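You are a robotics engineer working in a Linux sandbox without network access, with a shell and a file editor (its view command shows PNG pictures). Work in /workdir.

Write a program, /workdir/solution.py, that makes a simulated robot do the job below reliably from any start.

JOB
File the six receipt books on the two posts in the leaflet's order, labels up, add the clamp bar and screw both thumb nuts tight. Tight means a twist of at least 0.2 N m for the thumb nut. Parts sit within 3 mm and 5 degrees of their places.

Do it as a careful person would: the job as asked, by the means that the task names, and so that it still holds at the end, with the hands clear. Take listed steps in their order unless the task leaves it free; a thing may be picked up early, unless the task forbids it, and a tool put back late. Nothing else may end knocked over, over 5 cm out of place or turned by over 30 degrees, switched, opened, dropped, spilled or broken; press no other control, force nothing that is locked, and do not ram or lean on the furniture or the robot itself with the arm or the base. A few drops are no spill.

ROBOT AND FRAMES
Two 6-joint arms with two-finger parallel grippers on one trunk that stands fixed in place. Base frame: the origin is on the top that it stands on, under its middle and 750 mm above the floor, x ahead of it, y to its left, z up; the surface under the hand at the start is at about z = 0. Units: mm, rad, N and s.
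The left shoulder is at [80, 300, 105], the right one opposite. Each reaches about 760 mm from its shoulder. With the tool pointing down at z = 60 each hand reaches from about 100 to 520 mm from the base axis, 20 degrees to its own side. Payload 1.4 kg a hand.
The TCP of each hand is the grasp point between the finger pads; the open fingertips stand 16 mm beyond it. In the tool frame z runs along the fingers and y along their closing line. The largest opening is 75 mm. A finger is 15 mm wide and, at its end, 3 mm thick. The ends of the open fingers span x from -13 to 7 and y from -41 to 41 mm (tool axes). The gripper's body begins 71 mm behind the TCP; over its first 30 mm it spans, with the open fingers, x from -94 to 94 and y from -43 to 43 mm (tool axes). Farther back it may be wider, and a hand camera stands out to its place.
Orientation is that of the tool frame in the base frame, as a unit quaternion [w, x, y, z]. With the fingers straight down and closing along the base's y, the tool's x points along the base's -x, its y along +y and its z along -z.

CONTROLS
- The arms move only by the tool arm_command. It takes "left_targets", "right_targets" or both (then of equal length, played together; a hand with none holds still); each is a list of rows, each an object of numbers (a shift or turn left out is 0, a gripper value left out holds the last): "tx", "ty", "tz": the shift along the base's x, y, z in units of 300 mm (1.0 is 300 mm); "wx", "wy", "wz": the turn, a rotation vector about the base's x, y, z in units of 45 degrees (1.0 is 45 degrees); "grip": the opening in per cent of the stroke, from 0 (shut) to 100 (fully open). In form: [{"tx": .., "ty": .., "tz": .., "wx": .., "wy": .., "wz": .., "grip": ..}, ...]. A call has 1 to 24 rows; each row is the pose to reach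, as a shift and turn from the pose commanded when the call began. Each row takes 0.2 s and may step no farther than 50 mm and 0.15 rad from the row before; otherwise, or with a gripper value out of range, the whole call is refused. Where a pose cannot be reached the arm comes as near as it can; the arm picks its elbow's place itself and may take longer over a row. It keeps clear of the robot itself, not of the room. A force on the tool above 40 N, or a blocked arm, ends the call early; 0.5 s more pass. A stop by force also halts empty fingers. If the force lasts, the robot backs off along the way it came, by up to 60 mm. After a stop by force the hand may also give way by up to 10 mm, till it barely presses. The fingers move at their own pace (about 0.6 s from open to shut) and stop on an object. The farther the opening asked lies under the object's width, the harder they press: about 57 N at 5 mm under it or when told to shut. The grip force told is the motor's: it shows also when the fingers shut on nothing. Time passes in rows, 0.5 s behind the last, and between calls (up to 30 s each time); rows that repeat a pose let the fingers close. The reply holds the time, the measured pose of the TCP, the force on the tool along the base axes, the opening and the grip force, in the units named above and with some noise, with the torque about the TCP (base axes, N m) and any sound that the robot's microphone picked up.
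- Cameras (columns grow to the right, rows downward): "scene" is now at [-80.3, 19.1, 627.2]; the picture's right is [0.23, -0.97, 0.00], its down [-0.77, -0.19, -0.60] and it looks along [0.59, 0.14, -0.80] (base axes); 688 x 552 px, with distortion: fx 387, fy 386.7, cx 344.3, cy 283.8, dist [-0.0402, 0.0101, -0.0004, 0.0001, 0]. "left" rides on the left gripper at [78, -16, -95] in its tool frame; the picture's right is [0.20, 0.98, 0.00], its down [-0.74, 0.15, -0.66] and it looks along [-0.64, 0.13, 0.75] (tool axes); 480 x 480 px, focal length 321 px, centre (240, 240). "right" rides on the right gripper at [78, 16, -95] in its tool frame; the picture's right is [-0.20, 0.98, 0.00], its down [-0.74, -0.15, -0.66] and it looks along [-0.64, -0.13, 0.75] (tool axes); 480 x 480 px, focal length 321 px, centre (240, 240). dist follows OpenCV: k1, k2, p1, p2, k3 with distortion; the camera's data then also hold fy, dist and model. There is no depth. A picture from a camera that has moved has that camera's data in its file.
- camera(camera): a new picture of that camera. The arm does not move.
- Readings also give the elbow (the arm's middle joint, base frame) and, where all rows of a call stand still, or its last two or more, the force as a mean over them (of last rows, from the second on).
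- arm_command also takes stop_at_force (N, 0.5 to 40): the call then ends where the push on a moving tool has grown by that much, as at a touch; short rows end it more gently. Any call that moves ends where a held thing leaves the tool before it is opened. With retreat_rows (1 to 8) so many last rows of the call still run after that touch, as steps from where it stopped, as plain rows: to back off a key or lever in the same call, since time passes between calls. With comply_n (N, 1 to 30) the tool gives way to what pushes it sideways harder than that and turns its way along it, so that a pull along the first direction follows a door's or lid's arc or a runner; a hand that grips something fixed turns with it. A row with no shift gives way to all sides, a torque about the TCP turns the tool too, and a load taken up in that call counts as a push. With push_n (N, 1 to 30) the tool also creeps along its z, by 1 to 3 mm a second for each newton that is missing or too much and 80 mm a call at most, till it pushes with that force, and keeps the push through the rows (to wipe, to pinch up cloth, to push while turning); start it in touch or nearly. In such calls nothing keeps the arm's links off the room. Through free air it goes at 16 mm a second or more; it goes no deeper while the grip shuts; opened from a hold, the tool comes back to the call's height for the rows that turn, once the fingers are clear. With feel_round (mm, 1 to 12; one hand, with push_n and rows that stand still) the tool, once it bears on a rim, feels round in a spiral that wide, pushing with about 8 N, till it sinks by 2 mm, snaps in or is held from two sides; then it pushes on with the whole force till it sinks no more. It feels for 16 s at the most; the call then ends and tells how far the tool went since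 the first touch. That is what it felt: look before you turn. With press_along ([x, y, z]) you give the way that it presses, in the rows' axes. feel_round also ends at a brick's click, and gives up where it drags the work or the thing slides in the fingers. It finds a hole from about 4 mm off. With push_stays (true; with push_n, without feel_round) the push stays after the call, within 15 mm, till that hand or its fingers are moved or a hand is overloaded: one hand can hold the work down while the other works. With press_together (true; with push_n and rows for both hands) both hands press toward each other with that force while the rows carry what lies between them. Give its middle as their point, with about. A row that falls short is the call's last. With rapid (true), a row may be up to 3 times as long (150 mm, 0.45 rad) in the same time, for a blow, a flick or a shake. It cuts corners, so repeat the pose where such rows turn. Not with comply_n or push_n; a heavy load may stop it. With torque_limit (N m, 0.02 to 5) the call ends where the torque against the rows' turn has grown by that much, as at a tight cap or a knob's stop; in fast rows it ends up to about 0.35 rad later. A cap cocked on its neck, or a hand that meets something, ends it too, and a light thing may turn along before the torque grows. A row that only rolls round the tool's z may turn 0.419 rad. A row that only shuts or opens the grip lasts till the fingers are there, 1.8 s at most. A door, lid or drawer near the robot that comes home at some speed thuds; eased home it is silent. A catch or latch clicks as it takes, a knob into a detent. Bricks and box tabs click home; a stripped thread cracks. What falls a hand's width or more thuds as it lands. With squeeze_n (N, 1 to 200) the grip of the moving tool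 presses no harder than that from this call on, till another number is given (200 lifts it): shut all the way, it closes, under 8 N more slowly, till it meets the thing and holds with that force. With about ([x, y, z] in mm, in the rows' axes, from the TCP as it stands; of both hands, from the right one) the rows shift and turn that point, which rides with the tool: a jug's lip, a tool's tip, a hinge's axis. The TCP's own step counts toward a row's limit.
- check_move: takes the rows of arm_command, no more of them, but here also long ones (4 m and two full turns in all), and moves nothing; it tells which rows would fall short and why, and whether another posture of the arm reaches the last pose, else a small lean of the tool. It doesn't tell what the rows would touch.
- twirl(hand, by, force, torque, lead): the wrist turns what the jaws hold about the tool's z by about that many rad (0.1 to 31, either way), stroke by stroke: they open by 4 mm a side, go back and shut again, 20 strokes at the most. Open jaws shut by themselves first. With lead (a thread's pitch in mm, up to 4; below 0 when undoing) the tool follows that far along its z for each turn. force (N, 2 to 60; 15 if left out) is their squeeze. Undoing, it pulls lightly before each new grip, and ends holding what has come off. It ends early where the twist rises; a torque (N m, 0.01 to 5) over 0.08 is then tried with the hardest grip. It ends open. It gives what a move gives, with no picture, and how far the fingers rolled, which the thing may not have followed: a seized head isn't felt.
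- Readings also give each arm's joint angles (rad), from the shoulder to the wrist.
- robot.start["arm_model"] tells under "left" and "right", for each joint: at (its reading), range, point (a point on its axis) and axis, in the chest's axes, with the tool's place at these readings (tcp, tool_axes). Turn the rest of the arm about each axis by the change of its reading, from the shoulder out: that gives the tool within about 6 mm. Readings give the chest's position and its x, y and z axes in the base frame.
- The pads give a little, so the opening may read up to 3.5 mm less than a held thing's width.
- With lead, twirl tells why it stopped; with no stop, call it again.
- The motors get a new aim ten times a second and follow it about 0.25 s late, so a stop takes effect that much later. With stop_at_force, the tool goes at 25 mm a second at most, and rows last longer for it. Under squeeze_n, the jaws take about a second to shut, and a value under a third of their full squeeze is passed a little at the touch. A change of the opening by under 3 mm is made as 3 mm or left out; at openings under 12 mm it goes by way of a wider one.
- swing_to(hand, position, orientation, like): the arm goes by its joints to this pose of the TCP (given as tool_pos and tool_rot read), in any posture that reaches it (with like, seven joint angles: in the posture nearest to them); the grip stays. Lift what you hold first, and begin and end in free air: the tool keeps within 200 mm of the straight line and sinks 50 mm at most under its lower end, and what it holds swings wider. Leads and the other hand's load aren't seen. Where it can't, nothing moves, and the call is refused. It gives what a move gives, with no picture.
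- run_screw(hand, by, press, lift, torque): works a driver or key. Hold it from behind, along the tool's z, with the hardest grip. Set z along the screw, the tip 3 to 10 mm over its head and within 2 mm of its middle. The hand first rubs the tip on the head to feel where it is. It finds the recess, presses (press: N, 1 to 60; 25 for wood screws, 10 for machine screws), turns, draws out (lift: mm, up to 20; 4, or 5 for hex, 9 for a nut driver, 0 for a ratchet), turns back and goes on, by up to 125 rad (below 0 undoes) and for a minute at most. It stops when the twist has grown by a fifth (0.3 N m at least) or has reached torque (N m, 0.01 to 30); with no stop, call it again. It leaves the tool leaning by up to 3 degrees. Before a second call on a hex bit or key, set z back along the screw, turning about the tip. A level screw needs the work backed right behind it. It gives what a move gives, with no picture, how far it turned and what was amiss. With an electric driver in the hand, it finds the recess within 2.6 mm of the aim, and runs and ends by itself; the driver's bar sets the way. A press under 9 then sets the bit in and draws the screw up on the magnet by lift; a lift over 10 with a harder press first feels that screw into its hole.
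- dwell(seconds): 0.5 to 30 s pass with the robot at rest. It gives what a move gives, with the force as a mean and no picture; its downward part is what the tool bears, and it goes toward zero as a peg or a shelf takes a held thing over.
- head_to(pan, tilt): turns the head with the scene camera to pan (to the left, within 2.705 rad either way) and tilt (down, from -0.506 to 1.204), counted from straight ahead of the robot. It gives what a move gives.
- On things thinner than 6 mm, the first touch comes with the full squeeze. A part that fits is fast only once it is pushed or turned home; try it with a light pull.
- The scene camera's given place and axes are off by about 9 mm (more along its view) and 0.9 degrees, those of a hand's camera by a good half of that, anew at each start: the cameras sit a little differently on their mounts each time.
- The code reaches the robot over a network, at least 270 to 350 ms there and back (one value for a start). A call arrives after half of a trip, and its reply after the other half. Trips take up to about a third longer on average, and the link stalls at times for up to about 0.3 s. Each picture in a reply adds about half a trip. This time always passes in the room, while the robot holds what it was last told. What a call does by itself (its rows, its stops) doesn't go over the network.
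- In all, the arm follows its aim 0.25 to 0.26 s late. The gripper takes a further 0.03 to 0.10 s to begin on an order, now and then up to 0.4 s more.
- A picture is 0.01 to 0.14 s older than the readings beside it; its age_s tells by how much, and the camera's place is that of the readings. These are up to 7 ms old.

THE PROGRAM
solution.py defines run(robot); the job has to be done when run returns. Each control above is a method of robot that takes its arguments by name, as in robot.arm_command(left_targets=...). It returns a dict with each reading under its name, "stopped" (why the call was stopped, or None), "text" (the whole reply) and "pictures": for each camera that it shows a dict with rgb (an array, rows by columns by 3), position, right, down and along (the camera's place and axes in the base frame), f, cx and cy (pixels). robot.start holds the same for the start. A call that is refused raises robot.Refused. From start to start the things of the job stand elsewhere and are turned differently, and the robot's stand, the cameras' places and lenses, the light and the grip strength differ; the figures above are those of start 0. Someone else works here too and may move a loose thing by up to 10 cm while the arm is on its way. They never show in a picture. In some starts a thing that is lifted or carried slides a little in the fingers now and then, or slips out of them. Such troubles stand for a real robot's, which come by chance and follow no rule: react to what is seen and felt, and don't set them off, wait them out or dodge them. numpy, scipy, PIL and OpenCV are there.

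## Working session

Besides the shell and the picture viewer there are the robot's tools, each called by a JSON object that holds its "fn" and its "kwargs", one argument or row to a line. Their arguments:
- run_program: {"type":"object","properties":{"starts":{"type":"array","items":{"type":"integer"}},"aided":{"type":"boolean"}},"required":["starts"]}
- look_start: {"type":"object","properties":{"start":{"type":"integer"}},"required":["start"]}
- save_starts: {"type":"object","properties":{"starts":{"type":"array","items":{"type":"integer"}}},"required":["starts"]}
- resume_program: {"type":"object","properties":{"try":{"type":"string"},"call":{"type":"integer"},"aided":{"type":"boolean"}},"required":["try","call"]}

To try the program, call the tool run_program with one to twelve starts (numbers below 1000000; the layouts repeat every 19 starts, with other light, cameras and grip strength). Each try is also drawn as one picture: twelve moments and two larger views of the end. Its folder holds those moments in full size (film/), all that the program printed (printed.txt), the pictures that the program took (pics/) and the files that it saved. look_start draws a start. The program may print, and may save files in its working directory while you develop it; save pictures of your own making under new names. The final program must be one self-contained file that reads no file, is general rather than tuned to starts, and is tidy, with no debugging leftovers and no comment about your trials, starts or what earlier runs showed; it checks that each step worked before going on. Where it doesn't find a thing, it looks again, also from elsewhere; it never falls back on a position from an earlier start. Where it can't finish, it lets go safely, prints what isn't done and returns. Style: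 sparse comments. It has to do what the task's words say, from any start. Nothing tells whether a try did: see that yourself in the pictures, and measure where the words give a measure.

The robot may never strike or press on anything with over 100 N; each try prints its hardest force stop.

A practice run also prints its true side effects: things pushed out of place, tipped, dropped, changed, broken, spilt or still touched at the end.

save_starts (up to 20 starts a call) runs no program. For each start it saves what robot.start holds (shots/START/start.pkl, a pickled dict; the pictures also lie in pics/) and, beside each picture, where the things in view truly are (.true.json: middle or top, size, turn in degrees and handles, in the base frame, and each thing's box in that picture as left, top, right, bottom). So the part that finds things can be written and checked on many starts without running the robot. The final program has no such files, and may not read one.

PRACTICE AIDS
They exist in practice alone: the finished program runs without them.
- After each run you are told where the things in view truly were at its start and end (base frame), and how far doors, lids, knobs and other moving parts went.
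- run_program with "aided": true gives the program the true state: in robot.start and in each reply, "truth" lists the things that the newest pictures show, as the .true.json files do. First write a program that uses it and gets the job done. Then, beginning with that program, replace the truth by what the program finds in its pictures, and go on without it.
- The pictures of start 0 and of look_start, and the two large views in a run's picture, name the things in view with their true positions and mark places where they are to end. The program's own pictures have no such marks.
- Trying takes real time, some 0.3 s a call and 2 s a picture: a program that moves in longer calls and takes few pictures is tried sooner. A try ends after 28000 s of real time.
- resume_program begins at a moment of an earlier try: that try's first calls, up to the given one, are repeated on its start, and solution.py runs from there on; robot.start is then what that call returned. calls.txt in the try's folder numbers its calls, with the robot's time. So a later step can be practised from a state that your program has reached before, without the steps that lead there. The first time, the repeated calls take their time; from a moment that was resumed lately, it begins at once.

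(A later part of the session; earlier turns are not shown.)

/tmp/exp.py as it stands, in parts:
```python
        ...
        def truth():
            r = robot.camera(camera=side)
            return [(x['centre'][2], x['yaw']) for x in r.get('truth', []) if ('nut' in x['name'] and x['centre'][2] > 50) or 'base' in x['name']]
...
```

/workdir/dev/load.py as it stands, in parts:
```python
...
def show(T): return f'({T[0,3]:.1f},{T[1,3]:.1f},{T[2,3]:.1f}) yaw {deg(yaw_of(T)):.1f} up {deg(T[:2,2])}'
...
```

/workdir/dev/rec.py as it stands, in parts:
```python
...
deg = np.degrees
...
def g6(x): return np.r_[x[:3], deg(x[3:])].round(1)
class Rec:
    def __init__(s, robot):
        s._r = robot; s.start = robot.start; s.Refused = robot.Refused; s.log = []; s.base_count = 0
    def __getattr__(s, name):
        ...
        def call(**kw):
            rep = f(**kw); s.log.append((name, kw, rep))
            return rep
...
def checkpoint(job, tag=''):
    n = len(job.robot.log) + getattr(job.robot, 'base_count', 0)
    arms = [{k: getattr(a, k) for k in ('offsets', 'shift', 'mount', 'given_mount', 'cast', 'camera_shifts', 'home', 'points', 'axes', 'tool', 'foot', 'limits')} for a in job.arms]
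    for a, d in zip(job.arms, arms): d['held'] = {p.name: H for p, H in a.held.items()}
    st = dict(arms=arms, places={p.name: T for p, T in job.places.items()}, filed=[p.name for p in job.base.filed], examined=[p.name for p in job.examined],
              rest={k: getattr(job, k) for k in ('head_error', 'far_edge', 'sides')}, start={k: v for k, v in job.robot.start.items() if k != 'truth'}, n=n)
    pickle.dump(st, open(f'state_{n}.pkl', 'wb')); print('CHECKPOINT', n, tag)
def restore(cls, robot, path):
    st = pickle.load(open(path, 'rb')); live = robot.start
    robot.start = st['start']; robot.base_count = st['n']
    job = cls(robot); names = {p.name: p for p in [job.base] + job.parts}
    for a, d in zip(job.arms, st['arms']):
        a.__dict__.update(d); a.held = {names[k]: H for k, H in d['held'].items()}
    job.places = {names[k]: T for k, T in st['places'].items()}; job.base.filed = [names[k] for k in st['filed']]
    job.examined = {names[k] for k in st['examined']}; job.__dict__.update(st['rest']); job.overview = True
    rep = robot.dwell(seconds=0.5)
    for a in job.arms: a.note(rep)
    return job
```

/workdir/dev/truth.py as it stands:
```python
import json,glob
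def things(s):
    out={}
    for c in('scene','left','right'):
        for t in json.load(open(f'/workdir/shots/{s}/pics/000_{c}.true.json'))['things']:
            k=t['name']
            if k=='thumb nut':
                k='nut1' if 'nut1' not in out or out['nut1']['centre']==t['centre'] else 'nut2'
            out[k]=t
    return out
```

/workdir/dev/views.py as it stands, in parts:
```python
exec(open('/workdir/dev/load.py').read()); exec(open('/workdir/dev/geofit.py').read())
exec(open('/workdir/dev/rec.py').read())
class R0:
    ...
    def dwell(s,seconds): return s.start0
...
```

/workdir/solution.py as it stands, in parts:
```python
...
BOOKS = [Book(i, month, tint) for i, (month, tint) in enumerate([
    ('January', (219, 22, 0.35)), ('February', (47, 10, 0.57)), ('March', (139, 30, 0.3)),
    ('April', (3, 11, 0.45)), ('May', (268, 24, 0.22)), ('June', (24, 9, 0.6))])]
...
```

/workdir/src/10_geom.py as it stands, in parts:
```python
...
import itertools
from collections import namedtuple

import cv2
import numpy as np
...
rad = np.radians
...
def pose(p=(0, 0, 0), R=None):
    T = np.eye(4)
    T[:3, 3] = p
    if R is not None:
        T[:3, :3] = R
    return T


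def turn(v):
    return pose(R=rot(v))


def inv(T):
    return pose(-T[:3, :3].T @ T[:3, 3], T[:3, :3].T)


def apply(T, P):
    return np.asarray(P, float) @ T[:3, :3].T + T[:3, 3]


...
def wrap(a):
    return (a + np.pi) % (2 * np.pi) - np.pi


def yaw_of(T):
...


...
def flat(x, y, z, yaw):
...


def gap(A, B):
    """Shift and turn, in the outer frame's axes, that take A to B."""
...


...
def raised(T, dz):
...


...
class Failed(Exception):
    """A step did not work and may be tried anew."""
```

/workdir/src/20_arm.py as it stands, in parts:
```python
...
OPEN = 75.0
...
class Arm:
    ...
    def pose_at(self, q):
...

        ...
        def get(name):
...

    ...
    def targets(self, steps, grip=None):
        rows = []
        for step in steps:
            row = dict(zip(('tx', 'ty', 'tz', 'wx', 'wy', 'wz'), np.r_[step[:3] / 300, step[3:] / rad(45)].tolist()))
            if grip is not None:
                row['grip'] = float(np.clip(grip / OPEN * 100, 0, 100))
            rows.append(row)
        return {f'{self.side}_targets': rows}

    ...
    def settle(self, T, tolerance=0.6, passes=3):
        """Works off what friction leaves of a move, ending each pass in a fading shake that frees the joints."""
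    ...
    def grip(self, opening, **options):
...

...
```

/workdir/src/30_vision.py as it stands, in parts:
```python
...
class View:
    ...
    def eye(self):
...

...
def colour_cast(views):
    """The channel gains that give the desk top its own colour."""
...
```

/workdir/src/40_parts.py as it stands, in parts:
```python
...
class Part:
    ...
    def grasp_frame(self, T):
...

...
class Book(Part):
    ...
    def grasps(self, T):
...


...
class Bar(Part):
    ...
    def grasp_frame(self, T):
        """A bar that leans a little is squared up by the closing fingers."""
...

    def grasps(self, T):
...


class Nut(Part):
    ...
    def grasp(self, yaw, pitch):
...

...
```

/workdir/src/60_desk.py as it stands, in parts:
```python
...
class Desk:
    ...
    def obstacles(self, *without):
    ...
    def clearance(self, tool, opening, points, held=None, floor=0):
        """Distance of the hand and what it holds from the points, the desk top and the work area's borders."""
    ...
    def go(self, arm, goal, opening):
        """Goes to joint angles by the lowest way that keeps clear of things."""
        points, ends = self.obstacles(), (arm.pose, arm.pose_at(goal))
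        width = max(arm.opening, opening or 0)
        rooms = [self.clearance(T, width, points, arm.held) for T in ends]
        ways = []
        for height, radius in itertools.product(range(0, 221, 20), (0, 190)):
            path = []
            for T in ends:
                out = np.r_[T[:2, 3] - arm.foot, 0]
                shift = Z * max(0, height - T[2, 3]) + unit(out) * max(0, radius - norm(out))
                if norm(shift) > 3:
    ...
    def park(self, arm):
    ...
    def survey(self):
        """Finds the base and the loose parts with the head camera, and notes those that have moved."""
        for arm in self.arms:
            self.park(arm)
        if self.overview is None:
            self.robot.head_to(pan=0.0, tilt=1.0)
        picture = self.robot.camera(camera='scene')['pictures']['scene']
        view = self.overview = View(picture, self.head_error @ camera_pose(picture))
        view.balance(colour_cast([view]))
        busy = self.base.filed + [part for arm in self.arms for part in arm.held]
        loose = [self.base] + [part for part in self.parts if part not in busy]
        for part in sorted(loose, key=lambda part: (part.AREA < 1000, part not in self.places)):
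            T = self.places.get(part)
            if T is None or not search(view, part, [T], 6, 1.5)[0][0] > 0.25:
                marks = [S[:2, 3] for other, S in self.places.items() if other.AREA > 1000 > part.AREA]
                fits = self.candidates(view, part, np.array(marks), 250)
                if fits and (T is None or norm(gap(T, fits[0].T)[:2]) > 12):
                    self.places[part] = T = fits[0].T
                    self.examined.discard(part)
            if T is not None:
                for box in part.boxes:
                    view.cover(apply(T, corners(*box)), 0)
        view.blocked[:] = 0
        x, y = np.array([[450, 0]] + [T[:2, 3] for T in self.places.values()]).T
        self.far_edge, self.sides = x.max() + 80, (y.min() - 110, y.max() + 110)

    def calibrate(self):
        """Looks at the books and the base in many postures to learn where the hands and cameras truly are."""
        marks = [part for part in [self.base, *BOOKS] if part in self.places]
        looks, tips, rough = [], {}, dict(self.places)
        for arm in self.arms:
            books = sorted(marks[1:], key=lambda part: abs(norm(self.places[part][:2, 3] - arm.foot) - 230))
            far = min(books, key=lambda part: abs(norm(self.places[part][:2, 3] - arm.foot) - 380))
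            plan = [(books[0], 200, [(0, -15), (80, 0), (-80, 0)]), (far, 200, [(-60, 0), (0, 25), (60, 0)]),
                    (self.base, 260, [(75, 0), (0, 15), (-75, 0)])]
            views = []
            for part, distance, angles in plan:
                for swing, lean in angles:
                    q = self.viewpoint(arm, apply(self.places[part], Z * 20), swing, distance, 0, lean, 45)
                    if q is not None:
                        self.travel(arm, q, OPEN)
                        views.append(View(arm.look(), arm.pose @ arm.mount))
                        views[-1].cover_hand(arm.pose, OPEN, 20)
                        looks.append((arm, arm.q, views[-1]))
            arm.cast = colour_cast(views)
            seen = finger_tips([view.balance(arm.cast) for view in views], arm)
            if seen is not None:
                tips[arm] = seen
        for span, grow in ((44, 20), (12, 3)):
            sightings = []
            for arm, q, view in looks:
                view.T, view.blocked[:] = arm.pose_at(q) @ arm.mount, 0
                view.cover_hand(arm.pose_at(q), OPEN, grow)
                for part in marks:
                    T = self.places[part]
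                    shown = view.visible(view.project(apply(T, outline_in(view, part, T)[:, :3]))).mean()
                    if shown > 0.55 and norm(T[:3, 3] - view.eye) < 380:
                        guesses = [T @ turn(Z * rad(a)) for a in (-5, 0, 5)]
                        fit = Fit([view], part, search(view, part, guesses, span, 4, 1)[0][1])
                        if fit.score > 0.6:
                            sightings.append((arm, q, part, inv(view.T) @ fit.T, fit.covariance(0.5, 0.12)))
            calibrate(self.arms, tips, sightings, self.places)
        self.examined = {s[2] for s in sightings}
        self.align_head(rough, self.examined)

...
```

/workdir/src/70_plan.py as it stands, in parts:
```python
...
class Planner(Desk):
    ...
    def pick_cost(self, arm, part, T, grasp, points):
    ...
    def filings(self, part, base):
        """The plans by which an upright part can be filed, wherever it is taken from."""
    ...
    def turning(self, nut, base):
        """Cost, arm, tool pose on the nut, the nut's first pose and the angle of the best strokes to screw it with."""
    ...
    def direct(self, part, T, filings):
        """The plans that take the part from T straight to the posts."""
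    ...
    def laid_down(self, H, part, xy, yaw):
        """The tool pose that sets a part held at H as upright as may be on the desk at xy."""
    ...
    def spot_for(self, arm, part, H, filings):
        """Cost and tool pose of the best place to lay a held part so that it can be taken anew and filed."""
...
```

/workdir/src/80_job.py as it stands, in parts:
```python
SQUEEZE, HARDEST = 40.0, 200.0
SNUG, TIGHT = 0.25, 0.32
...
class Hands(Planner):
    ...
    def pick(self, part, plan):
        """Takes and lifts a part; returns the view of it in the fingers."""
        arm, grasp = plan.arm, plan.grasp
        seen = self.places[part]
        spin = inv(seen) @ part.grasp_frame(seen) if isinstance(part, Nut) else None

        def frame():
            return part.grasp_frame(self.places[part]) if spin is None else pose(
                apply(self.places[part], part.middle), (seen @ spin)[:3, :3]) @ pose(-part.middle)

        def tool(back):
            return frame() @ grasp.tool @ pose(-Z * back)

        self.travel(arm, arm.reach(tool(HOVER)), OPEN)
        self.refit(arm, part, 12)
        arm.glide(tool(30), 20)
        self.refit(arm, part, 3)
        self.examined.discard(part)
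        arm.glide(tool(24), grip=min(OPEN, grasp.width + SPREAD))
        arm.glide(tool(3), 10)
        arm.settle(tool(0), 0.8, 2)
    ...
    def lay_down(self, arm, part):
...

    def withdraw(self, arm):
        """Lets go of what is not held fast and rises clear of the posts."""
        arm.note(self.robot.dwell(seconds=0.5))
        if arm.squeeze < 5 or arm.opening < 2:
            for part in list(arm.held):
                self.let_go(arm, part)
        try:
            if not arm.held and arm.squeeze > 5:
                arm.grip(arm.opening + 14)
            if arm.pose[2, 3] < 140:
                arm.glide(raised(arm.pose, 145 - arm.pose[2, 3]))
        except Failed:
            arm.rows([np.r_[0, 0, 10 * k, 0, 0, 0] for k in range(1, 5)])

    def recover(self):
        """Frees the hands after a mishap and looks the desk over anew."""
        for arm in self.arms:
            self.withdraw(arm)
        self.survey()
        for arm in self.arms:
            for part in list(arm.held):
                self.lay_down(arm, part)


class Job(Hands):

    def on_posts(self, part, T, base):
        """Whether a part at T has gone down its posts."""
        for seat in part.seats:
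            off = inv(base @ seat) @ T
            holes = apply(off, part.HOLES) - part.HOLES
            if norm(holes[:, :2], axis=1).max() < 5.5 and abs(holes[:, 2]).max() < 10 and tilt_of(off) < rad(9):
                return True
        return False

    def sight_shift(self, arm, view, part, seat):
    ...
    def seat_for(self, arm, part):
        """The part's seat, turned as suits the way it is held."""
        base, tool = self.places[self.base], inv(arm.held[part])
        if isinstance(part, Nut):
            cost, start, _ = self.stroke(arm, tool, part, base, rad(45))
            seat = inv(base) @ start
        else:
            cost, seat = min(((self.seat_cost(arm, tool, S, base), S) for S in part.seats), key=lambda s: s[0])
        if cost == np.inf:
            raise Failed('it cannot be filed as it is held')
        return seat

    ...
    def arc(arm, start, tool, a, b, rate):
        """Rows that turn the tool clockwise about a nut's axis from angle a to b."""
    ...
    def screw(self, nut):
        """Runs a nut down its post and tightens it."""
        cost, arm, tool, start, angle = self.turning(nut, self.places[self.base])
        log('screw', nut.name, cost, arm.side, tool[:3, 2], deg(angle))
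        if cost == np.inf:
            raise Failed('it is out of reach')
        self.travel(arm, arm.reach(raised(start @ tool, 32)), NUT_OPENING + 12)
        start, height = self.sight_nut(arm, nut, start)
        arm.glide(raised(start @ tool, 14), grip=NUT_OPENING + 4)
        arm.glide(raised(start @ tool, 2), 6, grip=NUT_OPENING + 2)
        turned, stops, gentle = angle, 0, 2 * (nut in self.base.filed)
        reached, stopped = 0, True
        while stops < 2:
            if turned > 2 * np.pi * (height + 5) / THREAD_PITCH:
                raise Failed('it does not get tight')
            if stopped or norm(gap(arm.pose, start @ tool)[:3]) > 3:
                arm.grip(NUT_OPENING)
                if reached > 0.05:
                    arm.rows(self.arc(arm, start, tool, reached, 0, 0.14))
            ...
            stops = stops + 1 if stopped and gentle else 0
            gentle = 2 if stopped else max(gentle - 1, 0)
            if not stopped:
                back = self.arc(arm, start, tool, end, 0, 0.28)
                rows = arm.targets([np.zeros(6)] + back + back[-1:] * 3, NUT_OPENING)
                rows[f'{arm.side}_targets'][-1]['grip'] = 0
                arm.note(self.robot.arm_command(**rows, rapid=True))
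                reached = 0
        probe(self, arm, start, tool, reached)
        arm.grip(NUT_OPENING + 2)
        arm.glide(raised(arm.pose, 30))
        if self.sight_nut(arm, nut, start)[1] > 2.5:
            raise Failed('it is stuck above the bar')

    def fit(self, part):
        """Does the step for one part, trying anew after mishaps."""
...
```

```bash
cd /workdir && python3 - <<'EOF'
import re
def sub(path, old, new):
    s=open(path).read(); assert s.count(old)==1, (path, old, s.count(old)); open(path,'w').write(s.replace(old,new))
sub('src/20_arm.py', '''        rows = []
        for step in steps:
            row = dict(zip(('tx', 'ty', 'tz', 'wx', 'wy', 'wz'), np.r_[step[:3] / 300, step[3:] / rad(45)].tolist()))
            if grip is not None:
                row['grip'] = float(np.clip(grip / OPEN * 100, 0, 100))
            rows.append(row)
        return''', '''        rows = [dict(zip(('tx', 'ty', 'tz', 'wx', 'wy', 'wz'), np.r_[step[:3] / 300, step[3:] / rad(45)].tolist()))
                for step in steps]
        if grip is not None:
            for row, opening in zip(rows, np.broadcast_to(grip, len(rows))):
                row['grip'] = float(np.clip(opening / OPEN * 100, 0, 100))
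        return''')
sub('src/60_desk.py', '''        points, ends = self.obstacles(), (arm.pose, arm.pose_at(goal))
''', '''        if goal is None:
            raise Failed('out of reach')
        points, ends = self.obstacles(), (arm.pose, arm.pose_at(goal))
''')
sub('src/60_desk.py', '''        if self.overview is None:
            self.robot.head_to(pan=0.0, tilt=1.0)
''', '')
sub('src/60_desk.py', '''    def calibrate(self):
        """Looks at the books and the base in many postures to learn where the hands and cameras truly are."""
''', '''    def prepare(self):
        """Gets an overview, from other angles of the head if need be, and calibrates the arms by it."""
        for pan, tilt in ((0, 1.0), (0.15, 0.9), (-0.15, 1.1), (0, 0.8)):
            self.places, self.head_error = {}, np.eye(4)
            self.robot.head_to(pan=pan, tilt=tilt)
            try:
                self.survey()
                if self.base in self.places and sum(book in self.places for book in BOOKS) > 2:
                    return self.calibrate()
            except Failed as failure:
                log('FAILED prepare', failure)
                for arm in self.arms:
                    self.withdraw(arm)
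        raise Failed('the base and the books could not be sighted')

    def calibrate(self):
        """Looks at the books and the base in many postures to learn where the hands and cameras truly are."""
''')
sub('src/60_desk.py', '''            arm.cast = colour_cast(views)
''', '''            if len(views) < 3:
                raise Failed('too few views')
            arm.cast = colour_cast(views)
''')
sub('src/60_desk.py', '''            calibrate(self.arms, tips, sightings, self.places)
''', '''            log('sightings', [(s[0].side[0], s[2].name[:3]) for s in sightings])
            if any(sum(s[0] is arm for s in sightings) < 3 for arm in self.arms):
                raise Failed('too few sightings')
            calibrate(self.arms, tips, sightings, self.places)
''')
sub('src/80_job.py', '''        seen = self.places[part]
        spin = inv(seen) @ part.grasp_frame(seen) if isinstance(part, Nut) else None

        def frame():
            return part.grasp_frame(self.places[part]) if spin is None else pose(
                apply(self.places[part], part.middle), (seen @ spin)[:3, :3]) @ pose(-part.middle)

        def tool(back):
            return frame() @ grasp.tool @ pose(-Z * back)
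''', '''        planned = part.grasp_frame(self.places[part])

        def tool(back):
            T = part.grasp_frame(self.places[part])
            if isinstance(part, Nut):
                T = pose(apply(self.places[part], part.middle) - apply(planned, part.middle)) @ planned
            return T @ grasp.tool @ pose(-Z * back)
''')
s=open('src/80_job.py').read()
a=s.index("        turned, stops, gentle = angle, 0")
b=s.index("        probe(self")
s=s[:a]+'''        lowest, turns_left = start[2, 3] - height - 0.5, (height + 5) / THREAD_PITCH
        gentle, stops = 2 * (nut in self.base.filed), 0
        reached, stopped = 0, True
        while stops < 2:
            if turns_left < 0:
                raise Failed('it does not get tight')
            if stopped or norm(gap(arm.pose, start @ tool)[:3]) > 3:
                arm.grip(NUT_OPENING)
                if reached > 0.05:
                    arm.rows(self.arc(arm, start, tool, reached, 0, 0.14))
                arm.settle(start @ tool, 0.7, 2)
                arm.grip(0, squeeze_n=HARDEST)
            if not 20 < arm.opening < 27:
                raise Failed('the fingers missed it')
            end = min(angle, 1.15) if gentle else angle
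            rows = self.arc(arm, start, tool, 0, end, 0.05 if gentle else 0.135)
            sink = np.r_[0, 0, min(THREAD_PITCH * end / (2 * np.pi), start[2, 3] - lowest), 0, 0, 0]
            stopped = arm.rows([row - sink * (k + 1) / len(rows) for k, row in enumerate(rows)],
                               torque_limit=TIGHT if gentle else SNUG)
            reached = end / 2 - wrap(yaw_of(arm.pose @ inv(tool)) - yaw_of(start) + end / 2)
            log('      stroke', gentle, round(deg(reached), 1), g6(gap(start @ turn(-Z * reached) @ tool, arm.pose))[:3], arm.force, arm.reply[f'{arm.side}_ft_torque'], arm.opening, arm.squeeze, stopped and stopped[:70])
            if stopped and 'torque' not in stopped:
                raise Failed(stopped)
            turns_left -= max(reached, 0.5) / (2 * np.pi)
            start = raised(start, -sink[2] * reached / end)
            stops = stops + 1 if stopped and gentle else 0
            gentle = 2 if stopped else max(gentle - 1, 0)
            if not stopped:
                back = self.arc(arm, start, tool, end, 0, 0.28)
                rows = [np.zeros(6)] + back + back[-1:] * 3
                stopped = arm.rows(rows, [NUT_OPENING] * (len(rows) - 1) + [0], rapid=True)
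                reached = 0
'''+s[b:]
s=s.replace('''                if isinstance(part, Nut):
                    self.screw(part)
                return
''','''                if isinstance(part, Nut):
                    self.screw(part)
                if part not in self.base.filed:
                    self.base.filed.append(part)
                return
''')
s+='''
    def stand_back(self):
        """Lays down what the hands hold and takes them away from the work."""
        for arm in self.arms:
            self.withdraw(arm)
            for part in list(arm.held):
                with suppress(Failed):
                    self.lay_down(arm, part)
            with suppress(Failed):
                self.park(arm)


def run(robot):
    job = Job(robot)
    try:
        job.prepare()
        for part in job.parts + job.nuts[:1]:
            job.fit(part)
    except Failed as failure:
        print(f'Stopped - {failure}. Not done:', ', '.join(p.name for p in job.parts if p not in job.base.filed))
    job.stand_back()
'''
open('src/80_job.py','w').write(s)
sub('src/10_geom.py','from collections import namedtuple\n','from collections import namedtuple\nfrom contextlib import suppress\n')
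# move withdraw to the Desk level
s=open('src/80_job.py').read()
a=s.index("    def withdraw(self, arm):"); b=s.index("    def recover(self):")
print(s[a:b])
EOF
cat >> dev/rec.py <<'EOF'
_LOG = {'f': None, 'robot': None}
def log(*a):
    r = _LOG['robot']
    head = f'{len(r.log) + r.base_count:4d} {r.now:6.1f}' if r is not None else ''
    if _LOG['f'] is None: _LOG['f'] = open('debug.txt', 'w') if r is not None else __import__('sys').stdout
    print(head, *a, file=_LOG['f'], flush=True)
def probe(job, arm, start, tool, reached):
    r = job.robot.dwell(seconds=1.0)
    log('      PROBE', r[f'{arm.side}_ft_torque'], r[f'{arm.side}_wrist_force'])
EOF
python3 - <<'EOF'
s=open('/workdir/dev/rec.py').read()
s=s.replace("s.log = []; s.base_count = 0","s.log = []; s.base_count = 0; s.now = 0.0; _LOG['robot'] = s")
s=s.replace("rep = f(**kw); s.log.append((name, kw, rep))","rep = f(**kw); s.log.append((name, kw, rep)); s.now = rep.get('time', s.now) or s.now")
s=s.replace("rest={k: getattr(job, k) for k in ('head_error', 'far_edge', 'sides')},","rest={k: getattr(job, k) for k in ('head_error', 'far_edge', 'sides')}, last_seen={p.name: P for p, P in job.last_seen.items()},")
s=s.replace("print('CHECKPOINT', n, tag)","log('CHECKPOINT', n, tag)")
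s=s.replace("job.overview = True","job.overview = True\n    job.last_seen = {names[k]: P for k, P in st.get('last_seen', {}).items()}")
open('/workdir/dev/rec.py','w').write(s)
s=open('/workdir/dev/load.py').read()
s+="def log(*a):\n    if VERBOSE: print(*a)\nVERBOSE=True\n"
open('/workdir/dev/load.py','w').write(s)
EOF
ls shots; ls shots/0; cat shots/0/pics/000_scene.true.json | head -c 1500
```

```text
    def withdraw(self, arm):
        """Lets go of what is not held fast and rises clear of the posts."""
        arm.note(self.robot.dwell(seconds=0.5))
        if arm.squeeze < 5 or arm.opening < 2:
            for part in list(arm.held):
                self.let_go(arm, part)
        try:
            if not arm.held and arm.squeeze > 5:
                arm.grip(arm.opening + 14)
            if arm.pose[2, 3] < 140:
                arm.glide(raised(arm.pose, 145 - arm.pose[2, 3]))
        except Failed:
            arm.rows([np.r_[0, 0, 10 * k, 0, 0, 0] for k in range(1, 5)])


0
1
10
11
12
13
14
15
16
17
18
2
3
4
5
6
7
8
9
pics
start.pkl
{"time_s": 0.0, "things": [{"name": "post file base", "centre": [280.0, 114.0, 51.0], "size": [190.0, 90.0, 103.0], "yaw": -8.0, "tilt": 0, "foot_top_z": [0.0, 103.0], "box": [297, 279, 381, 385]}, {"name": "january receipt book", "centre": [274.0, -149.0, 14.0], "size": [150.0, 53.0, 12.0], "yaw": -95.0, "tilt": 0, "foot_top_z": [8.0, 20.0], "box": [443, 335, 536, 388]}, {"name": "february receipt book", "centre": [367.0, 340.0, 14.0], "size": [150.0, 53.0, 12.0], "yaw": -94.0, "tilt": 0, "foot_top_z": [8.0, 20.0], "box": [206, 251, 283, 289]}, {"name": "march receipt book", "centre": [175.0, 306.0, 14.0], "size": [150.0, 53.0, 12.0], "yaw": 102.0, "tilt": 0, "foot_top_z": [8.0, 20.0], "box": [202, 342, 265, 374]}, {"name": "april receipt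 book", "centre": [190.0, -138.0, 14.0], "size": [150.0, 53.0, 12.0], "yaw": -98.0, "tilt": 0, "foot_top_z": [8.0, 20.0], "box": [432, 375, 532, 439]}, {"name": "may receipt book", "centre": [283.0, 343.0, 14.0], "size": [150.0, 53.0, 12.0], "yaw": -89.0, "tilt": 0, "foot_top_z": [8.0, 20.0], "box": [195, 284, 268, 322]}, {"name": "june receipt book", "centre": [357.0, -159.0, 14.0], "size": [150.0, 53.0, 12.0], "yaw": -99.0, "tilt": 0, "foot_top_z": [8.0, 20.0], "box": [452, 297, 539, 349]}, {"name": "clamp bar", "centre": [452.0, 255.0, 17.0], "size": [120.0, 18.0, 20.0], "yaw": -69.0, "tilt": 13, "foot_top_z": [0.0, 34.0], "box": [268, 242, 324, 254]}, {"name": "thumb nut", "centre": [337.0, -266.0, 10.0], "size": [25.0, 25.0, 15.0], "yaw
```

```bash
cd /workdir && python3 - <<'EOF'
s=open('src/60_desk.py').read()
a=s.index("    def prepare(self):"); b=s.index("    def calibrate(self):")
prep=s[a:b]; open('src/60_desk.py','w').write(s[:a]+s[b:])
s=open('src/80_job.py').read()
s=s.replace("class Job(Hands):\n\n",'class Job(Hands):\n    """Files the parts and tightens the nuts."""\n\n'+prep)
open('src/80_job.py','w').write(s)
EOF
cat > /tmp/plan_test.py <<'EOF'
import sys
exec(open('/workdir/dev/load.py').read())
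class FR:
    class Refused(Exception): pass
    def __init__(s,st): s.start=st
    def camera(s,camera): return s.start
    def check_move(s,**k): return {'text':''}
for L in map(int,sys.argv[1:]):
    st=pickle.load(open(f'/workdir/shots/{L}/start.pkl','rb'))
    job=Job(FR(st)); job.park=lambda arm: None
    t=time.time(); job.survey(); print('layout',L,'survey',round(time.time()-t,1),'missing',[p.name for p in [job.base]+job.parts if p not in job.places], show(job.places[job.base]))
    job.survey=lambda: None
    job.places[job.base]=flat(*job.places[job.base][:2,3],0,yaw_of(job.places[job.base]))
    for p in job.parts:
        if p not in job.places: continue
        t=time.time()
        try:
            plan,once=job.plan(p)
            print(f'   {p.name:18s}',show(job.places[p]),plan.arm.side,round(plan.cost,1),'direct' if once else 'RELAY',round(time.time()-t,1),'s')
        except Failed as f: print('   ',p.name,show(job.places[p]),'FAILED',f,round(time.time()-t,1))
        job.places.pop(p); job.base.filed.append(p)
    for n in job.nuts:
        t=time.time(); c,arm,tool,start,ang=job.turning(n,job.places[job.base]); print('   turning',round(c,1),arm.side,round(deg(ang)),tool[:3,2],round(time.time()-t,1))
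EOF
(python3 /tmp/plan_test.py 0 1 2 3 4 5 6 7 8 > /tmp/p1.txt 2>&1 &) ; python3 /tmp/plan_test.py 9 10 11 12 13 14 15 16 17 18 > /tmp/p2.txt 2>&1; sleep 5; cat /tmp/p1.txt /tmp/p2.txt | grep -v 'book.*direct 0\.[0-9] s' | cut -c1-130
```

```text
layout 0 survey 1.7 missing ['March book'] (270.5,108.5,-0.7) yaw -8.3 up [0.12 0.08]
   clamp bar          (438.6,248.5,9.0) yaw 108.4 up [ 5.9  -0.39] left 1.2 direct 0.1 s
    first thumb nut (328.9,-284.7,16.4) yaw 172.5 up [ 5.27 40.26] FAILED no hand can take it 0.6
    second thumb nut (438.6,-205.2,5.5) yaw -79.3 up [-41.32  -7.86] FAILED no hand can take it 0.7
   turning 1.9 left 165 [ 0.  0. -1.] 0.4
   turning 2.2 left 165 [ 0.  0. -1.] 0.4
layout 1 survey 1.3 missing ['March book', 'clamp bar'] (377.6,79.6,-13.2) yaw -32.2 up [1.98 0.38]
   June book          (394.7,-222.7,4.4) yaw -88.2 up [ 1.84 -1.59] right 1.8 RELAY 0.9 s
   first thumb nut    (393.7,-121.8,6.0) yaw 178.1 up [ 1.47 42.82] right 3.2 direct 0.8 s
    second thumb nut (485.5,-292.7,4.5) yaw -49.9 up [-32.55 -28.65] FAILED no hand can take it 0.6
   turning 3.0 left 150 [ 0.26  0.   -0.97] 0.3
   turning 4.7 left 120 [ 0.42  0.   -0.91] 0.4
layout 2 survey 1.2 missing ['clamp bar'] (355.7,137.9,9.3) yaw 164.2 up [-1.32  0.16]
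   January book       (337.2,-171.2,20.5) yaw -94.4 up [-2.4   3.89] right 1.2 RELAY 1.6 s
   April book         (250.2,-164.0,21.4) yaw -96.7 up [-2.37  3.46] right 2.8 RELAY 0.9 s
   June book          (426.2,-275.4,17.0) yaw -93.7 up [-0.23  4.02] right 1.2 RELAY 0.8 s
    first thumb nut (497.0,-83.5,8.1) yaw -92.9 up [-41.96   2.21] FAILED no hand can take it 0.7
   second thumb nut   (496.9,-244.6,2.4) yaw 159.0 up [ 5.72 16.7 ] right 2.8 direct 0.6 s
   turning 3.9 left 150 [ 0.26  0.   -0.97] 0.3
   turning 2.4 left 165 [ 0.  0. -1.] 0.3
layout 3 survey 1.9 missing [] (362.0,151.6,-7.2) yaw 160.7 up [ 0.84 -0.48]
   January book       (309.2,-165.6,5.6) yaw -84.6 up [ 0.28 -2.45] right 1.2 RELAY 1.4 s
   April book         (225.9,-169.2,5.4) yaw -87.4 up [ 0.89 -2.85] right 2.8 RELAY 0.8 s
   June book          (392.2,-162.6,3.8) yaw -88.6 up [ 0.72 -2.25] right 1.2 RELAY 1.4 s
   clamp bar          (434.7,367.3,7.1) yaw 88.3 up [-2.44 -2.07] left 1.2 direct 0.1 s
   first thumb nut    (449.2,-104.6,-0.1) yaw -2.0 up [0.52 0.21] left 2.5 direct 0.5 s
   second thumb nut   (470.9,-264.1,4.4) yaw -155.8 up [-16.8   39.29] right 3.2 direct 0.5 s
   turning 3.8 left 165 [ 0.26  0.   -0.97] 0.2
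   turning 2.3 left 165 [ 0.  0. -1.] 0.3
layout 4 survey 1.9 missing [] (338.1,-29.8,-7.6) yaw -112.4 up [ 0.56 -0.34]
   clamp bar          (580.7,-183.0,7.0) yaw 163.2 up [0.68 2.28] right 3.8 direct 0.1 s
   first thumb nut    (454.9,-266.1,2.4) yaw 74.2 up [14.36 -4.6 ] right 1.7 direct 0.6 s
    second thumb nut (464.5,-163.1,5.7) yaw -51.9 up [-33.08 -25.87] FAILED no hand can take it 0.7
   turning 5.0 left 135 [ 0.26  0.   -0.97] 0.3
   turning 3.5 right 150 [ 0.26  0.   -0.97] 0.3
layout 5 survey 1.3 missing [] (349.9,-65.2,-9.7) yaw -106.5 up [ 1.04 -0.24]
    clamp bar (508.1,176.7,10.2) yaw 91.4 up [56.32  1.63] FAILED no hand can take it 0.1
   first thumb nut    (395.0,-426.1,1.3) yaw 110.6 up [14.83  5.56] right 1.7 direct 0.6 s
   second thumb nut   (487.5,-211.9,2.5) yaw 1.5 up [  0.75 -16.53] right 1.1 direct 0.6 s
   turning 4.6 right 120 [ 0.42  0.   -0.91] 0.3
   turning 3.2 right 135 [ 0.26  0.   -0.97] 0.3
layout 6 survey 2.0 missing [] (453.8,-24.4,0.9) yaw 18.4 up [ 0.14 -0.86]
   clamp bar          (489.0,185.6,9.7) yaw 86.7 up [-1.86 -1.9 ] left 5.1 direct 0.1 s
    first thumb nut (518.8,-234.0,7.1) yaw -55.2 up [-34.75 -23.64] FAILED no hand can take it 0.7
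    second thumb nut (517.8,-273.1,16.1) yaw -83.8 up [-43.36  -4.79] FAILED no hand can take it 0.5
   turning 4.9 right 120 [ 0.57  0.   -0.82] 0.4
   turning 7.6 left 105 [ 0.57  0.   -0.82] 0.4
layout 7 survey 2.4 missing [] (432.8,-19.5,5.9) yaw 176.1 up [-0.02  0.67]
    clamp bar (501.1,136.2,10.2) yaw 73.0 up [ 53.62 -15.68] FAILED no hand can take it 0.1
   first thumb nut    (525.4,-268.7,0.7) yaw 12.0 up [-0.33  0.31] right 3.0 direct 0.6 s
    second thumb nut (518.0,-333.4,12.0) yaw 1.4 up [  1.38 -57.23] FAILED no hand can take it 0.6
   turning 6.2 right 105 [ 0.57  0.   -0.82] 0.3
   turning 4.7 right 105 [ 0.42  0.   -0.91] 0.4
layout 8 survey 1.3 missing [] (442.7,11.3,-0.4) yaw -177.2 up [0.42 0.39]
   June book          (508.6,-179.4,8.2) yaw 82.1 up [-0.44  0.04] right 5.7 RELAY 0.9 s
   clamp bar          (502.8,223.2,6.4) yaw 91.4 up [-1.47  0.36] left 4.0 direct 0.1 s
   first thumb nut    (498.0,-351.7,0.3) yaw 5.7 up [0.87 0.07] right 3.6 direct 0.6 s
   second thumb nut   (423.9,-178.2,0.5) yaw 7.2 up [1.12 0.36] right 1.7 direct 0.7 s
   turning 7.3 left 105 [ 0.57  0.   -0.82] 0.4
   turning 5.1 right 105 [ 0.42  0.   -0.91] 0.4
layout 9 survey 2.3 missing [] (336.4,109.9,4.0) yaw -3.1 up [-1.26  0.08]
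   clamp bar          (462.2,355.9,11.6) yaw 90.0 up [-2.04 -2.25] left 1.4 direct 0.1 s
   first thumb nut    (497.8,-97.5,8.3) yaw -94.3 up [-41.79   3.42] left 9.3 direct 0.8 s
    second thumb nut (472.1,-280.5,6.6) yaw -121.9 up [-35.6   22.22] FAILED no hand can take it 0.5
   turning 2.3 left 165 [ 0.  0. -1.] 0.4
   turning 3.5 left 150 [ 0.26  0.   -0.97] 0.3
layout 10 survey 1.9 missing [] (298.2,-18.9,6.8) yaw -160.1 up [ 0.38 -1.49]
   June book          (466.8,-358.9,12.9) yaw -28.8 up [ 6.38 -1.78] right 11.2 RELAY 1.6 s
   clamp bar          (491.3,224.5,12.0) yaw 91.8 up [-2.75 -1.46] left 3.7 direct 0.1 s
   first thumb nut    (485.1,-222.6,2.4) yaw 22.7 up [  5.87 -14.94] right 1.7 direct 0.6 s
   second thumb nut   (491.1,-282.7,1.5) yaw 59.9 up [14.71 -7.31] right 1.7 direct 0.6 s
   turning 4.2 right 135 [ 0.26  0.   -0.97] 0.3
   turning 2.8 right 165 [ 0.  0. -1.] 0.3
layout 11 survey 2.0 missing ['May book'] (391.3,175.5,5.0) yaw -90.5 up [-0.43  0.13]
   clamp bar          (336.9,305.0,9.4) yaw -0.3 up [ -0.41 -56.45] left 9.1 RELAY 0.2 s
   first thumb nut    (478.9,-190.8,0.2) yaw -5.8 up [0.57 0.14] right 7.3 RELAY 1.4 s
   second thumb nut   (482.4,-86.7,3.4) yaw 158.8 up [ 5.34 15.98] right 4.0 direct 0.4 s
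   turning 3.2 left 150 [ 0.26  0.   -0.97] 0.1
   turning 3.8 left 135 [ 0.26  0.   -0.97] 0.2
layout 12 survey 1.1 missing ['clamp bar'] (397.2,106.9,-20.1) yaw 5.3 up [ 1.02 -0.22]
   first thumb nut    (408.5,-306.8,1.5) yaw 43.2 up [  9.75 -13.22] right 2.7 direct 0.5 s
    second thumb nut (482.8,-311.2,11.8) yaw 143.2 up [34.3  45.89] FAILED no hand can take it 0.4
   turning 3.2 left 135 [ 0.26  0.   -0.97] 0.3
   turning 4.6 left 150 [ 0.26  0.   -0.97] 0.2
layout 13 survey 1.8 missing [] (407.8,-74.3,-14.7) yaw -79.0 up [ 1.07 -0.34]
   February book      (471.8,216.0,5.7) yaw -168.6 up [ 1.82 -1.04] left 4.1 RELAY 0.9 s
   clamp bar          (481.0,106.4,4.5) yaw 102.9 up [2.57 0.02] left 4.9 direct 0.1 s
   first thumb nut    (445.9,-220.3,2.0) yaw -7.4 up [ -2.61 -17.56] right 3.5 direct 0.7 s
    second thumb nut (477.9,-356.0,12.1) yaw -7.6 up [ -7.53 -56.76] FAILED no hand can take it 0.3
   turning 5.3 right 120 [ 0.42  0.   -0.91] 0.4
   turning 4.6 right 150 [ 0.26  0.   -0.97] 0.2
layout 14 survey 2.1 missing ['March book'] (387.6,119.1,-6.3) yaw -12.9 up [-1.2   1.47]
   January book       (422.1,-78.3,15.8) yaw -179.5 up [1.04 8.25] right 3.6 RELAY 1.9 s
   June book          (452.2,-284.8,4.3) yaw -12.8 up [-0.47  5.78] right 1.8 RELAY 0.6 s
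   clamp bar          (434.4,328.2,8.4) yaw 82.3 up [-2.23 -0.87] left 1.8 direct 0.1 s
   first thumb nut    (424.5,-146.1,7.7) yaw -112.7 up [-38.22  15.85] left 3.3 direct 0.6 s
   second thumb nut   (478.0,-211.4,2.2) yaw 110.2 up [16.54  5.33] right 5.4 direct 0.3 s
   turning 2.8 left 165 [ 0.  0. -1.] 0.3
   turning 4.8 left 120 [ 0.26  0.   -0.97] 0.2
layout 15 survey 1.3 missing ['clamp bar', 'second thumb nut'] (409.2,187.1,-6.0) yaw -161.7 up [0.11 0.61]
   January book       (301.6,-136.1,7.5) yaw -89.6 up [ 0.24 -1.01] right 1.8 RELAY 1.3 s
   March book         (232.8,331.0,8.2) yaw 0.4 up [-3.14  0.93] left 3.2 RELAY 0.5 s
   April book         (217.6,-132.9,6.9) yaw -92.1 up [-1.11 -1.76] right 3.6 RELAY 0.7 s
    first thumb nut (529.9,-236.7,12.2) yaw -144.9 up [-32.95  46.86] FAILED no hand can take it 0.3
   turning 4.4 left 135 [ 0.42  0.   -0.91] 0.2
   turning 3.3 left 165 [ 0.  0. -1.] 0.2
layout 16 survey 1.4 missing [] (357.1,-103.6,-1.4) yaw -74.3 up [0.19 0.94]
    clamp bar (514.2,120.1,10.0) yaw 93.1 up [56.88  3.22] FAILED no hand can take it 0.1
   first thumb nut    (509.0,-284.1,2.1) yaw 68.3 up [14.77 -5.35] right 2.8 direct 0.7 s
   second thumb nut   (413.1,-456.3,6.4) yaw 4.0 up [  2.43 -44.17] right 3.0 direct 0.5 s
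   turning 3.6 right 135 [ 0.26  0.   -0.97] 0.3
   turning 3.4 right 135 [ 0.26  0.   -0.97] 0.2
layout 17 survey 1.3 missing ['clamp bar'] (372.7,181.5,-5.6) yaw -162.3 up [0.14 0.53]
   January book       (349.5,-116.9,7.9) yaw -87.2 up [-0.8  -0.83] right 1.3 RELAY 1.2 s
   April book         (266.3,-117.3,5.5) yaw -90.1 up [-1.15 -1.28] right 3.0 RELAY 0.7 s
   June book          (438.4,-176.1,7.4) yaw 102.8 up [-1.78 -0.87] right 1.3 RELAY 0.8 s
   first thumb nut    (481.0,-11.5,3.0) yaw 139.2 up [ 8.84 12.64] left 2.5 direct 0.3 s
   second thumb nut   (530.2,-82.2,6.8) yaw -142.0 up [-26.13  32.42] right 3.0 direct 0.6 s
   turning 3.5 left 135 [ 0.26  0.   -0.97] 0.2
   turning 2.6 left 165 [ 0.  0. -1.] 0.2
layout 18 survey 3.2 missing ['February book', 'March book'] (413.2,194.1,-6.2) yaw 160.3 up [ 0.14 -0.22]
   January book       (314.5,-109.9,6.8) yaw -90.3 up [-0.69 -0.79] right 1.4 RELAY 1.3 s
   April book         (230.5,-106.0,6.0) yaw -93.2 up [-0.79 -1.11] right 3.3 RELAY 0.7 s
   June book          (449.6,-110.1,6.4) yaw 41.8 up [0.12 0.83] right 2.7 RELAY 0.5 s
   clamp bar          (195.7,511.6,11.5) yaw 52.9 up [ 45.45 -33.89] left 6.1 RELAY 0.3 s
    first thumb nut (463.8,372.3,5.9) yaw 79.2 up [42.83 -7.82] FAILED no hand can take it 0.3
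    second thumb nut (432.8,444.0,5.7) yaw 71.3 up [ 42.97 -15.48] FAILED no hand can take it 0.4
   turning 4.6 left 150 [ 0.26  0.   -0.97] 0.2
   turning 2.7 left 165 [ 0.  0. -1.] 0.2
```

```bash
cd /workdir && cat > /tmp/plan2.py <<'EOF'
import sys
exec(open('/workdir/dev/load.py').read()); exec(open('/workdir/dev/truth.py').read())
class FR:
    class Refused(Exception): pass
    def __init__(s,st): s.start=st
    def camera(s,camera): return s.start
    def check_move(s,**k): return {'text':''}
def setup(L):
    st=pickle.load(open(f'/workdir/shots/{L}/start.pkl','rb'))
    job=Job(FR(st)); job.park=lambda arm: None; job.survey(); job.survey=lambda: None
    th=things(L); job.places={}
    b=th['post file base']; job.places[job.base]=flat(*b['centre'][:2],0,rad(b['yaw']))
    xs=[t['centre'][0] for k,t in th.items() if any(w in k for w in('book','nut','bar','base'))]; job.far_edge=max(xs+[450])+80
    return job,th
if __name__=='__main__':
  for L in map(int,sys.argv[1:]):
    job,th=setup(L); job.base.filed=BOOKS+[job.bar]
    for k,n in zip(('nut1','nut2'),job.nuts):
        t=th.get(k)
        if not t: print(L,k,'not seen'); continue
        out=[]
        fil=job.filings(n,job.places[job.base])
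        for d in range(0,360,30 if t['tilt']>5 else 360):
            job.places[n]=pose(t['centre'])@turn(Z*rad(d))@turn(Y*rad(t['tilt']))@pose(-n.middle*0-Z*7.5)
            T=job.places[n]; pts=job.obstacles(n)
            D=job.direct(n,T,fil)
            picks=[(job.pick_cost(a,n,T,g,pts)+g.cost) for a in job.arms for g in n.grasps(T)]
            out.append(f'{D[0].cost:.0f}' if D else f'r{min(picks):.0f}')
        job.places.pop(n)
        print(L,k,t['centre'],t['tilt'],t['foot_top_z'],' '.join(out))
EOF
(python3 /tmp/plan2.py 0 1 2 3 4 5 6 7 8 > /tmp/p1.txt 2>&1 &) ; python3 /tmp/plan2.py 9 10 11 12 13 14 15 16 17 18 > /tmp/p2.txt 2>&1; sleep 8; cat /tmp/p1.txt /tmp/p2.txt
```

```text
0 nut1 [337.0, -266.0, 10.0] 43 [-7.0, 27.0] 3 3 2 2 2 6 r0 r0 2 2 2 2
0 nut2 [435.0, -197.0, 16.0] 0 [8.0, 23.0] 4
1 nut1 [502.0, -291.0, 16.0] 0 [8.0, 23.0] 3
1 nut2 [419.0, -108.0, 10.0] 48 [-7.0, 28.0] r4 r4 3 4 4 4 4 4 r1 4 4 4
2 nut1 [467.0, -75.0, 16.0] 0 [8.0, 23.0] 2
2 nut2 [468.0, -224.0, 16.0] 0 [8.0, 23.0] 3
3 nut1 [448.0, -118.0, 16.0] 0 [8.0, 23.0] 3
3 nut2 [468.0, -273.0, 16.0] 0 [8.0, 23.0] 3
4 nut1 [462.0, -172.0, 11.0] 54 [-7.0, 29.0] r4 r4 r4 3 2 4 r1 r1 5 2 3 r4
4 nut2 [457.0, -267.0, 16.0] 0 [8.0, 23.0] 1
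5 nut1 [491.0, -212.0, 16.0] 0 [8.0, 23.0] 2
5 nut2 [405.0, -428.0, 8.0] 0 [0.0, 15.0] 1
6 nut1 [511.0, -276.0, 11.0] 44 [-5.0, 26.0] r4 r4 4 2 2 r0 r0 r0 2 2 3 r4
6 nut2 [515.0, -241.0, 8.0] 0 [0.0, 15.0] 3
7 nut1 [511.0, -263.0, 16.0] 0 [8.0, 23.0] 3
7 nut2 [503.0, -332.0, 16.0] 0 [8.0, 23.0] 2
8 nut1 [425.0, -163.0, 16.0] 0 [8.0, 23.0] 4
8 nut2 [500.0, -331.0, 16.0] 0 [8.0, 23.0] 2
9 nut1 [445.0, -275.0, 8.0] 0 [0.0, 15.0] 2
9 nut2 [463.0, -97.0, 16.0] 0 [8.0, 23.0] 2
10 nut1 [497.0, -226.0, 16.0] 0 [8.0, 23.0] 2
10 nut2 [511.0, -286.0, 9.0] 12 [-2.0, 20.0] 2 2 2 1 1 1 1 1 1 1 2 2
11 nut1 [455.0, -189.0, 16.0] 0 [8.0, 23.0] r0
11 nut2 [463.0, -85.0, 16.0] 0 [8.0, 23.0] 3
12 nut1 [491.0, -319.0, 16.0] 0 [8.0, 23.0] 2
12 nut2 [412.0, -328.0, 9.0] 12 [-2.0, 20.0] 5 5 5 5 r0 r0 14 7 5 5 5 5
13 nut1 [457.0, -234.0, 16.0] 0 [8.0, 23.0] 3
13 nut2 [489.0, -382.0, 16.0] 0 [8.0, 23.0] 2
14 nut1 [402.0, -137.0, 16.0] 0 [8.0, 23.0] 2
14 nut2 [467.0, -204.0, 9.0] 12 [-2.0, 19.0] 5 5 5 5 5 6 12 12 5 5 5 5
15 nut1 [464.0, -172.0, 11.0] 49 [-7.0, 28.0] r4 r4 r4 r4 r1 r1 r1 r1 r1 r1 r3 r4
15 nut2 [519.0, -223.0, 8.0] 0 [0.0, 15.0] 4
16 nut1 [518.0, -252.0, 9.0] 12 [-2.0, 19.0] 2 2 2 2 2 2 2 2 2 2 2 2
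16 nut2 [421.0, -427.0, 11.0] 49 [-5.0, 27.0] r4 4 2 2 5 r1 r1 3 2 2 5 r4
17 nut1 [523.0, -78.0, 12.0] 90 [-5.0, 28.0] r8 r8 r8 r9 r4 r4 r4 r4 r4 r4 rinf r10
17 nut2 [482.0, -12.0, 9.0] 11 [-2.0, 19.0] 2 2 2 2 1 1 1 2 2 2 3 3
18 nut1 [516.0, -223.0, 8.0] 0 [0.0, 15.0] rinf
18 nut2 [479.0, -11.0, 8.0] 0 [0.0, 15.0] 2
```

```bash
cd /workdir && cat > /tmp/plan3.py <<'EOF'
exec(open('/tmp/plan2.py').read().split("if __name__")[0])
job,th=setup(15); job.base.filed=BOOKS+[job.bar]; n=job.nuts[0]; t=th['nut1']
fil=job.filings(n,job.places[job.base])
for d in (0,120,180,240):
    job.places[n]=T=pose(t['centre'])@turn(Z*rad(d))@turn(Y*rad(t['tilt']))@pose(-Z*7.5); pts=job.obstacles(n)
    picks=sorted([(job.pick_cost(a,n,T,g,pts)+g.cost,a.side,i,a,g) for a in job.arms for i,g in enumerate(n.grasps(T))])[:3]
    for c,_,i,a,g in picks:
        if c==np.inf: continue
        H=inv(g.tool); tool=job.laid_down(H,n,np.array([300,-200]),0)
        print(d,round(c,1),a.side,'tool z',(n.grasp_frame(T)@g.tool)[:3,2],'H z',H[:3,2],'laid',show(tool@H),'clear',job.clearance(raised(tool,12),OPEN,pts,{n:H}),job.spot_for(a,n,H,fil)[0])
EOF
python3 /tmp/plan3.py
```

```text
0 3.8 right tool z [ 0.07  0.   -1.  ] H z [-0.8  0.  -0.6] laid (297.3,-200.0,1.3) yaw 0.0 up [14.83  0.  ] clear 12.0 1.6666666666666667
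0 4.2 right tool z [ 0.19  0.   -0.98] H z [-0.87  0.   -0.5 ] laid (296.2,-200.0,1.9) yaw 0.0 up [21.46  0.  ] clear 12.0 1.6666666666666667
0 4.7 right tool z [ 0.31  0.   -0.95] H z [-0.92  0.   -0.39] laid (295.0,-200.0,2.4) yaw 0.0 up [27.78  0.  ] clear 12.000000000000002 1.6666666666666667
120 0.8 right tool z [ 0.31 -0.53 -0.79] H z [-0.19  0.   -0.98] laid (300.0,-200.0,0.0) yaw -0.0 up [-0.  0.] clear 12.000000000000004 1.6666666666666667
120 0.8 right tool z [ 0.31 -0.53 -0.79] H z [ 0.19 -0.   -0.98] laid (300.0,-200.0,0.0) yaw -180.0 up [ 0. -0.] clear 12.000000000000002 1.904985447405835
120 1.3 right tool z [ 0.26 -0.45 -0.86] H z [-0.31  0.   -0.95] laid (300.0,-200.0,0.0) yaw -0.0 up [-0.  0.] clear 12.000000000000002 1.6666666666666667
180 0.8 right tool z [ 0.62 -0.   -0.79] H z [ 0.19 -0.   -0.98] laid (300.0,-200.0,0.0) yaw -180.0 up [ 0. -0.] clear 12.000000000000004 1.904985447405835
180 1.3 right tool z [ 0.52 -0.   -0.86] H z [ 0.31 -0.   -0.95] laid (300.0,-200.0,0.0) yaw -180.0 up [ 0. -0.] clear 12.0 2.9355570417574306
180 1.7 right tool z [ 0.41 -0.   -0.91] H z [ 0.42 -0.   -0.91] laid (300.0,-200.0,0.0) yaw -180.0 up [ 0. -0.] clear 12.000000000000004 4.042413794213435
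240 0.8 right tool z [ 0.31  0.53 -0.79] H z [ 0.19  0.   -0.98] laid (300.0,-200.0,0.0) yaw 180.0 up [0. 0.] clear 12.000000000000002 1.9049854474058323
240 1.3 right tool z [ 0.26  0.45 -0.86] H z [ 0.31  0.   -0.95] laid (300.0,-200.0,0.0) yaw 180.0 up [0. 0.] clear 12.0 2.9355570417574333
240 1.7 right tool z [ 0.2   0.35 -0.91] H z [ 0.42  0.   -0.91] laid (300.0,-200.0,0.0) yaw 180.0 up [-0.  0.] clear 11.999999999999998 4.042413794213441
```

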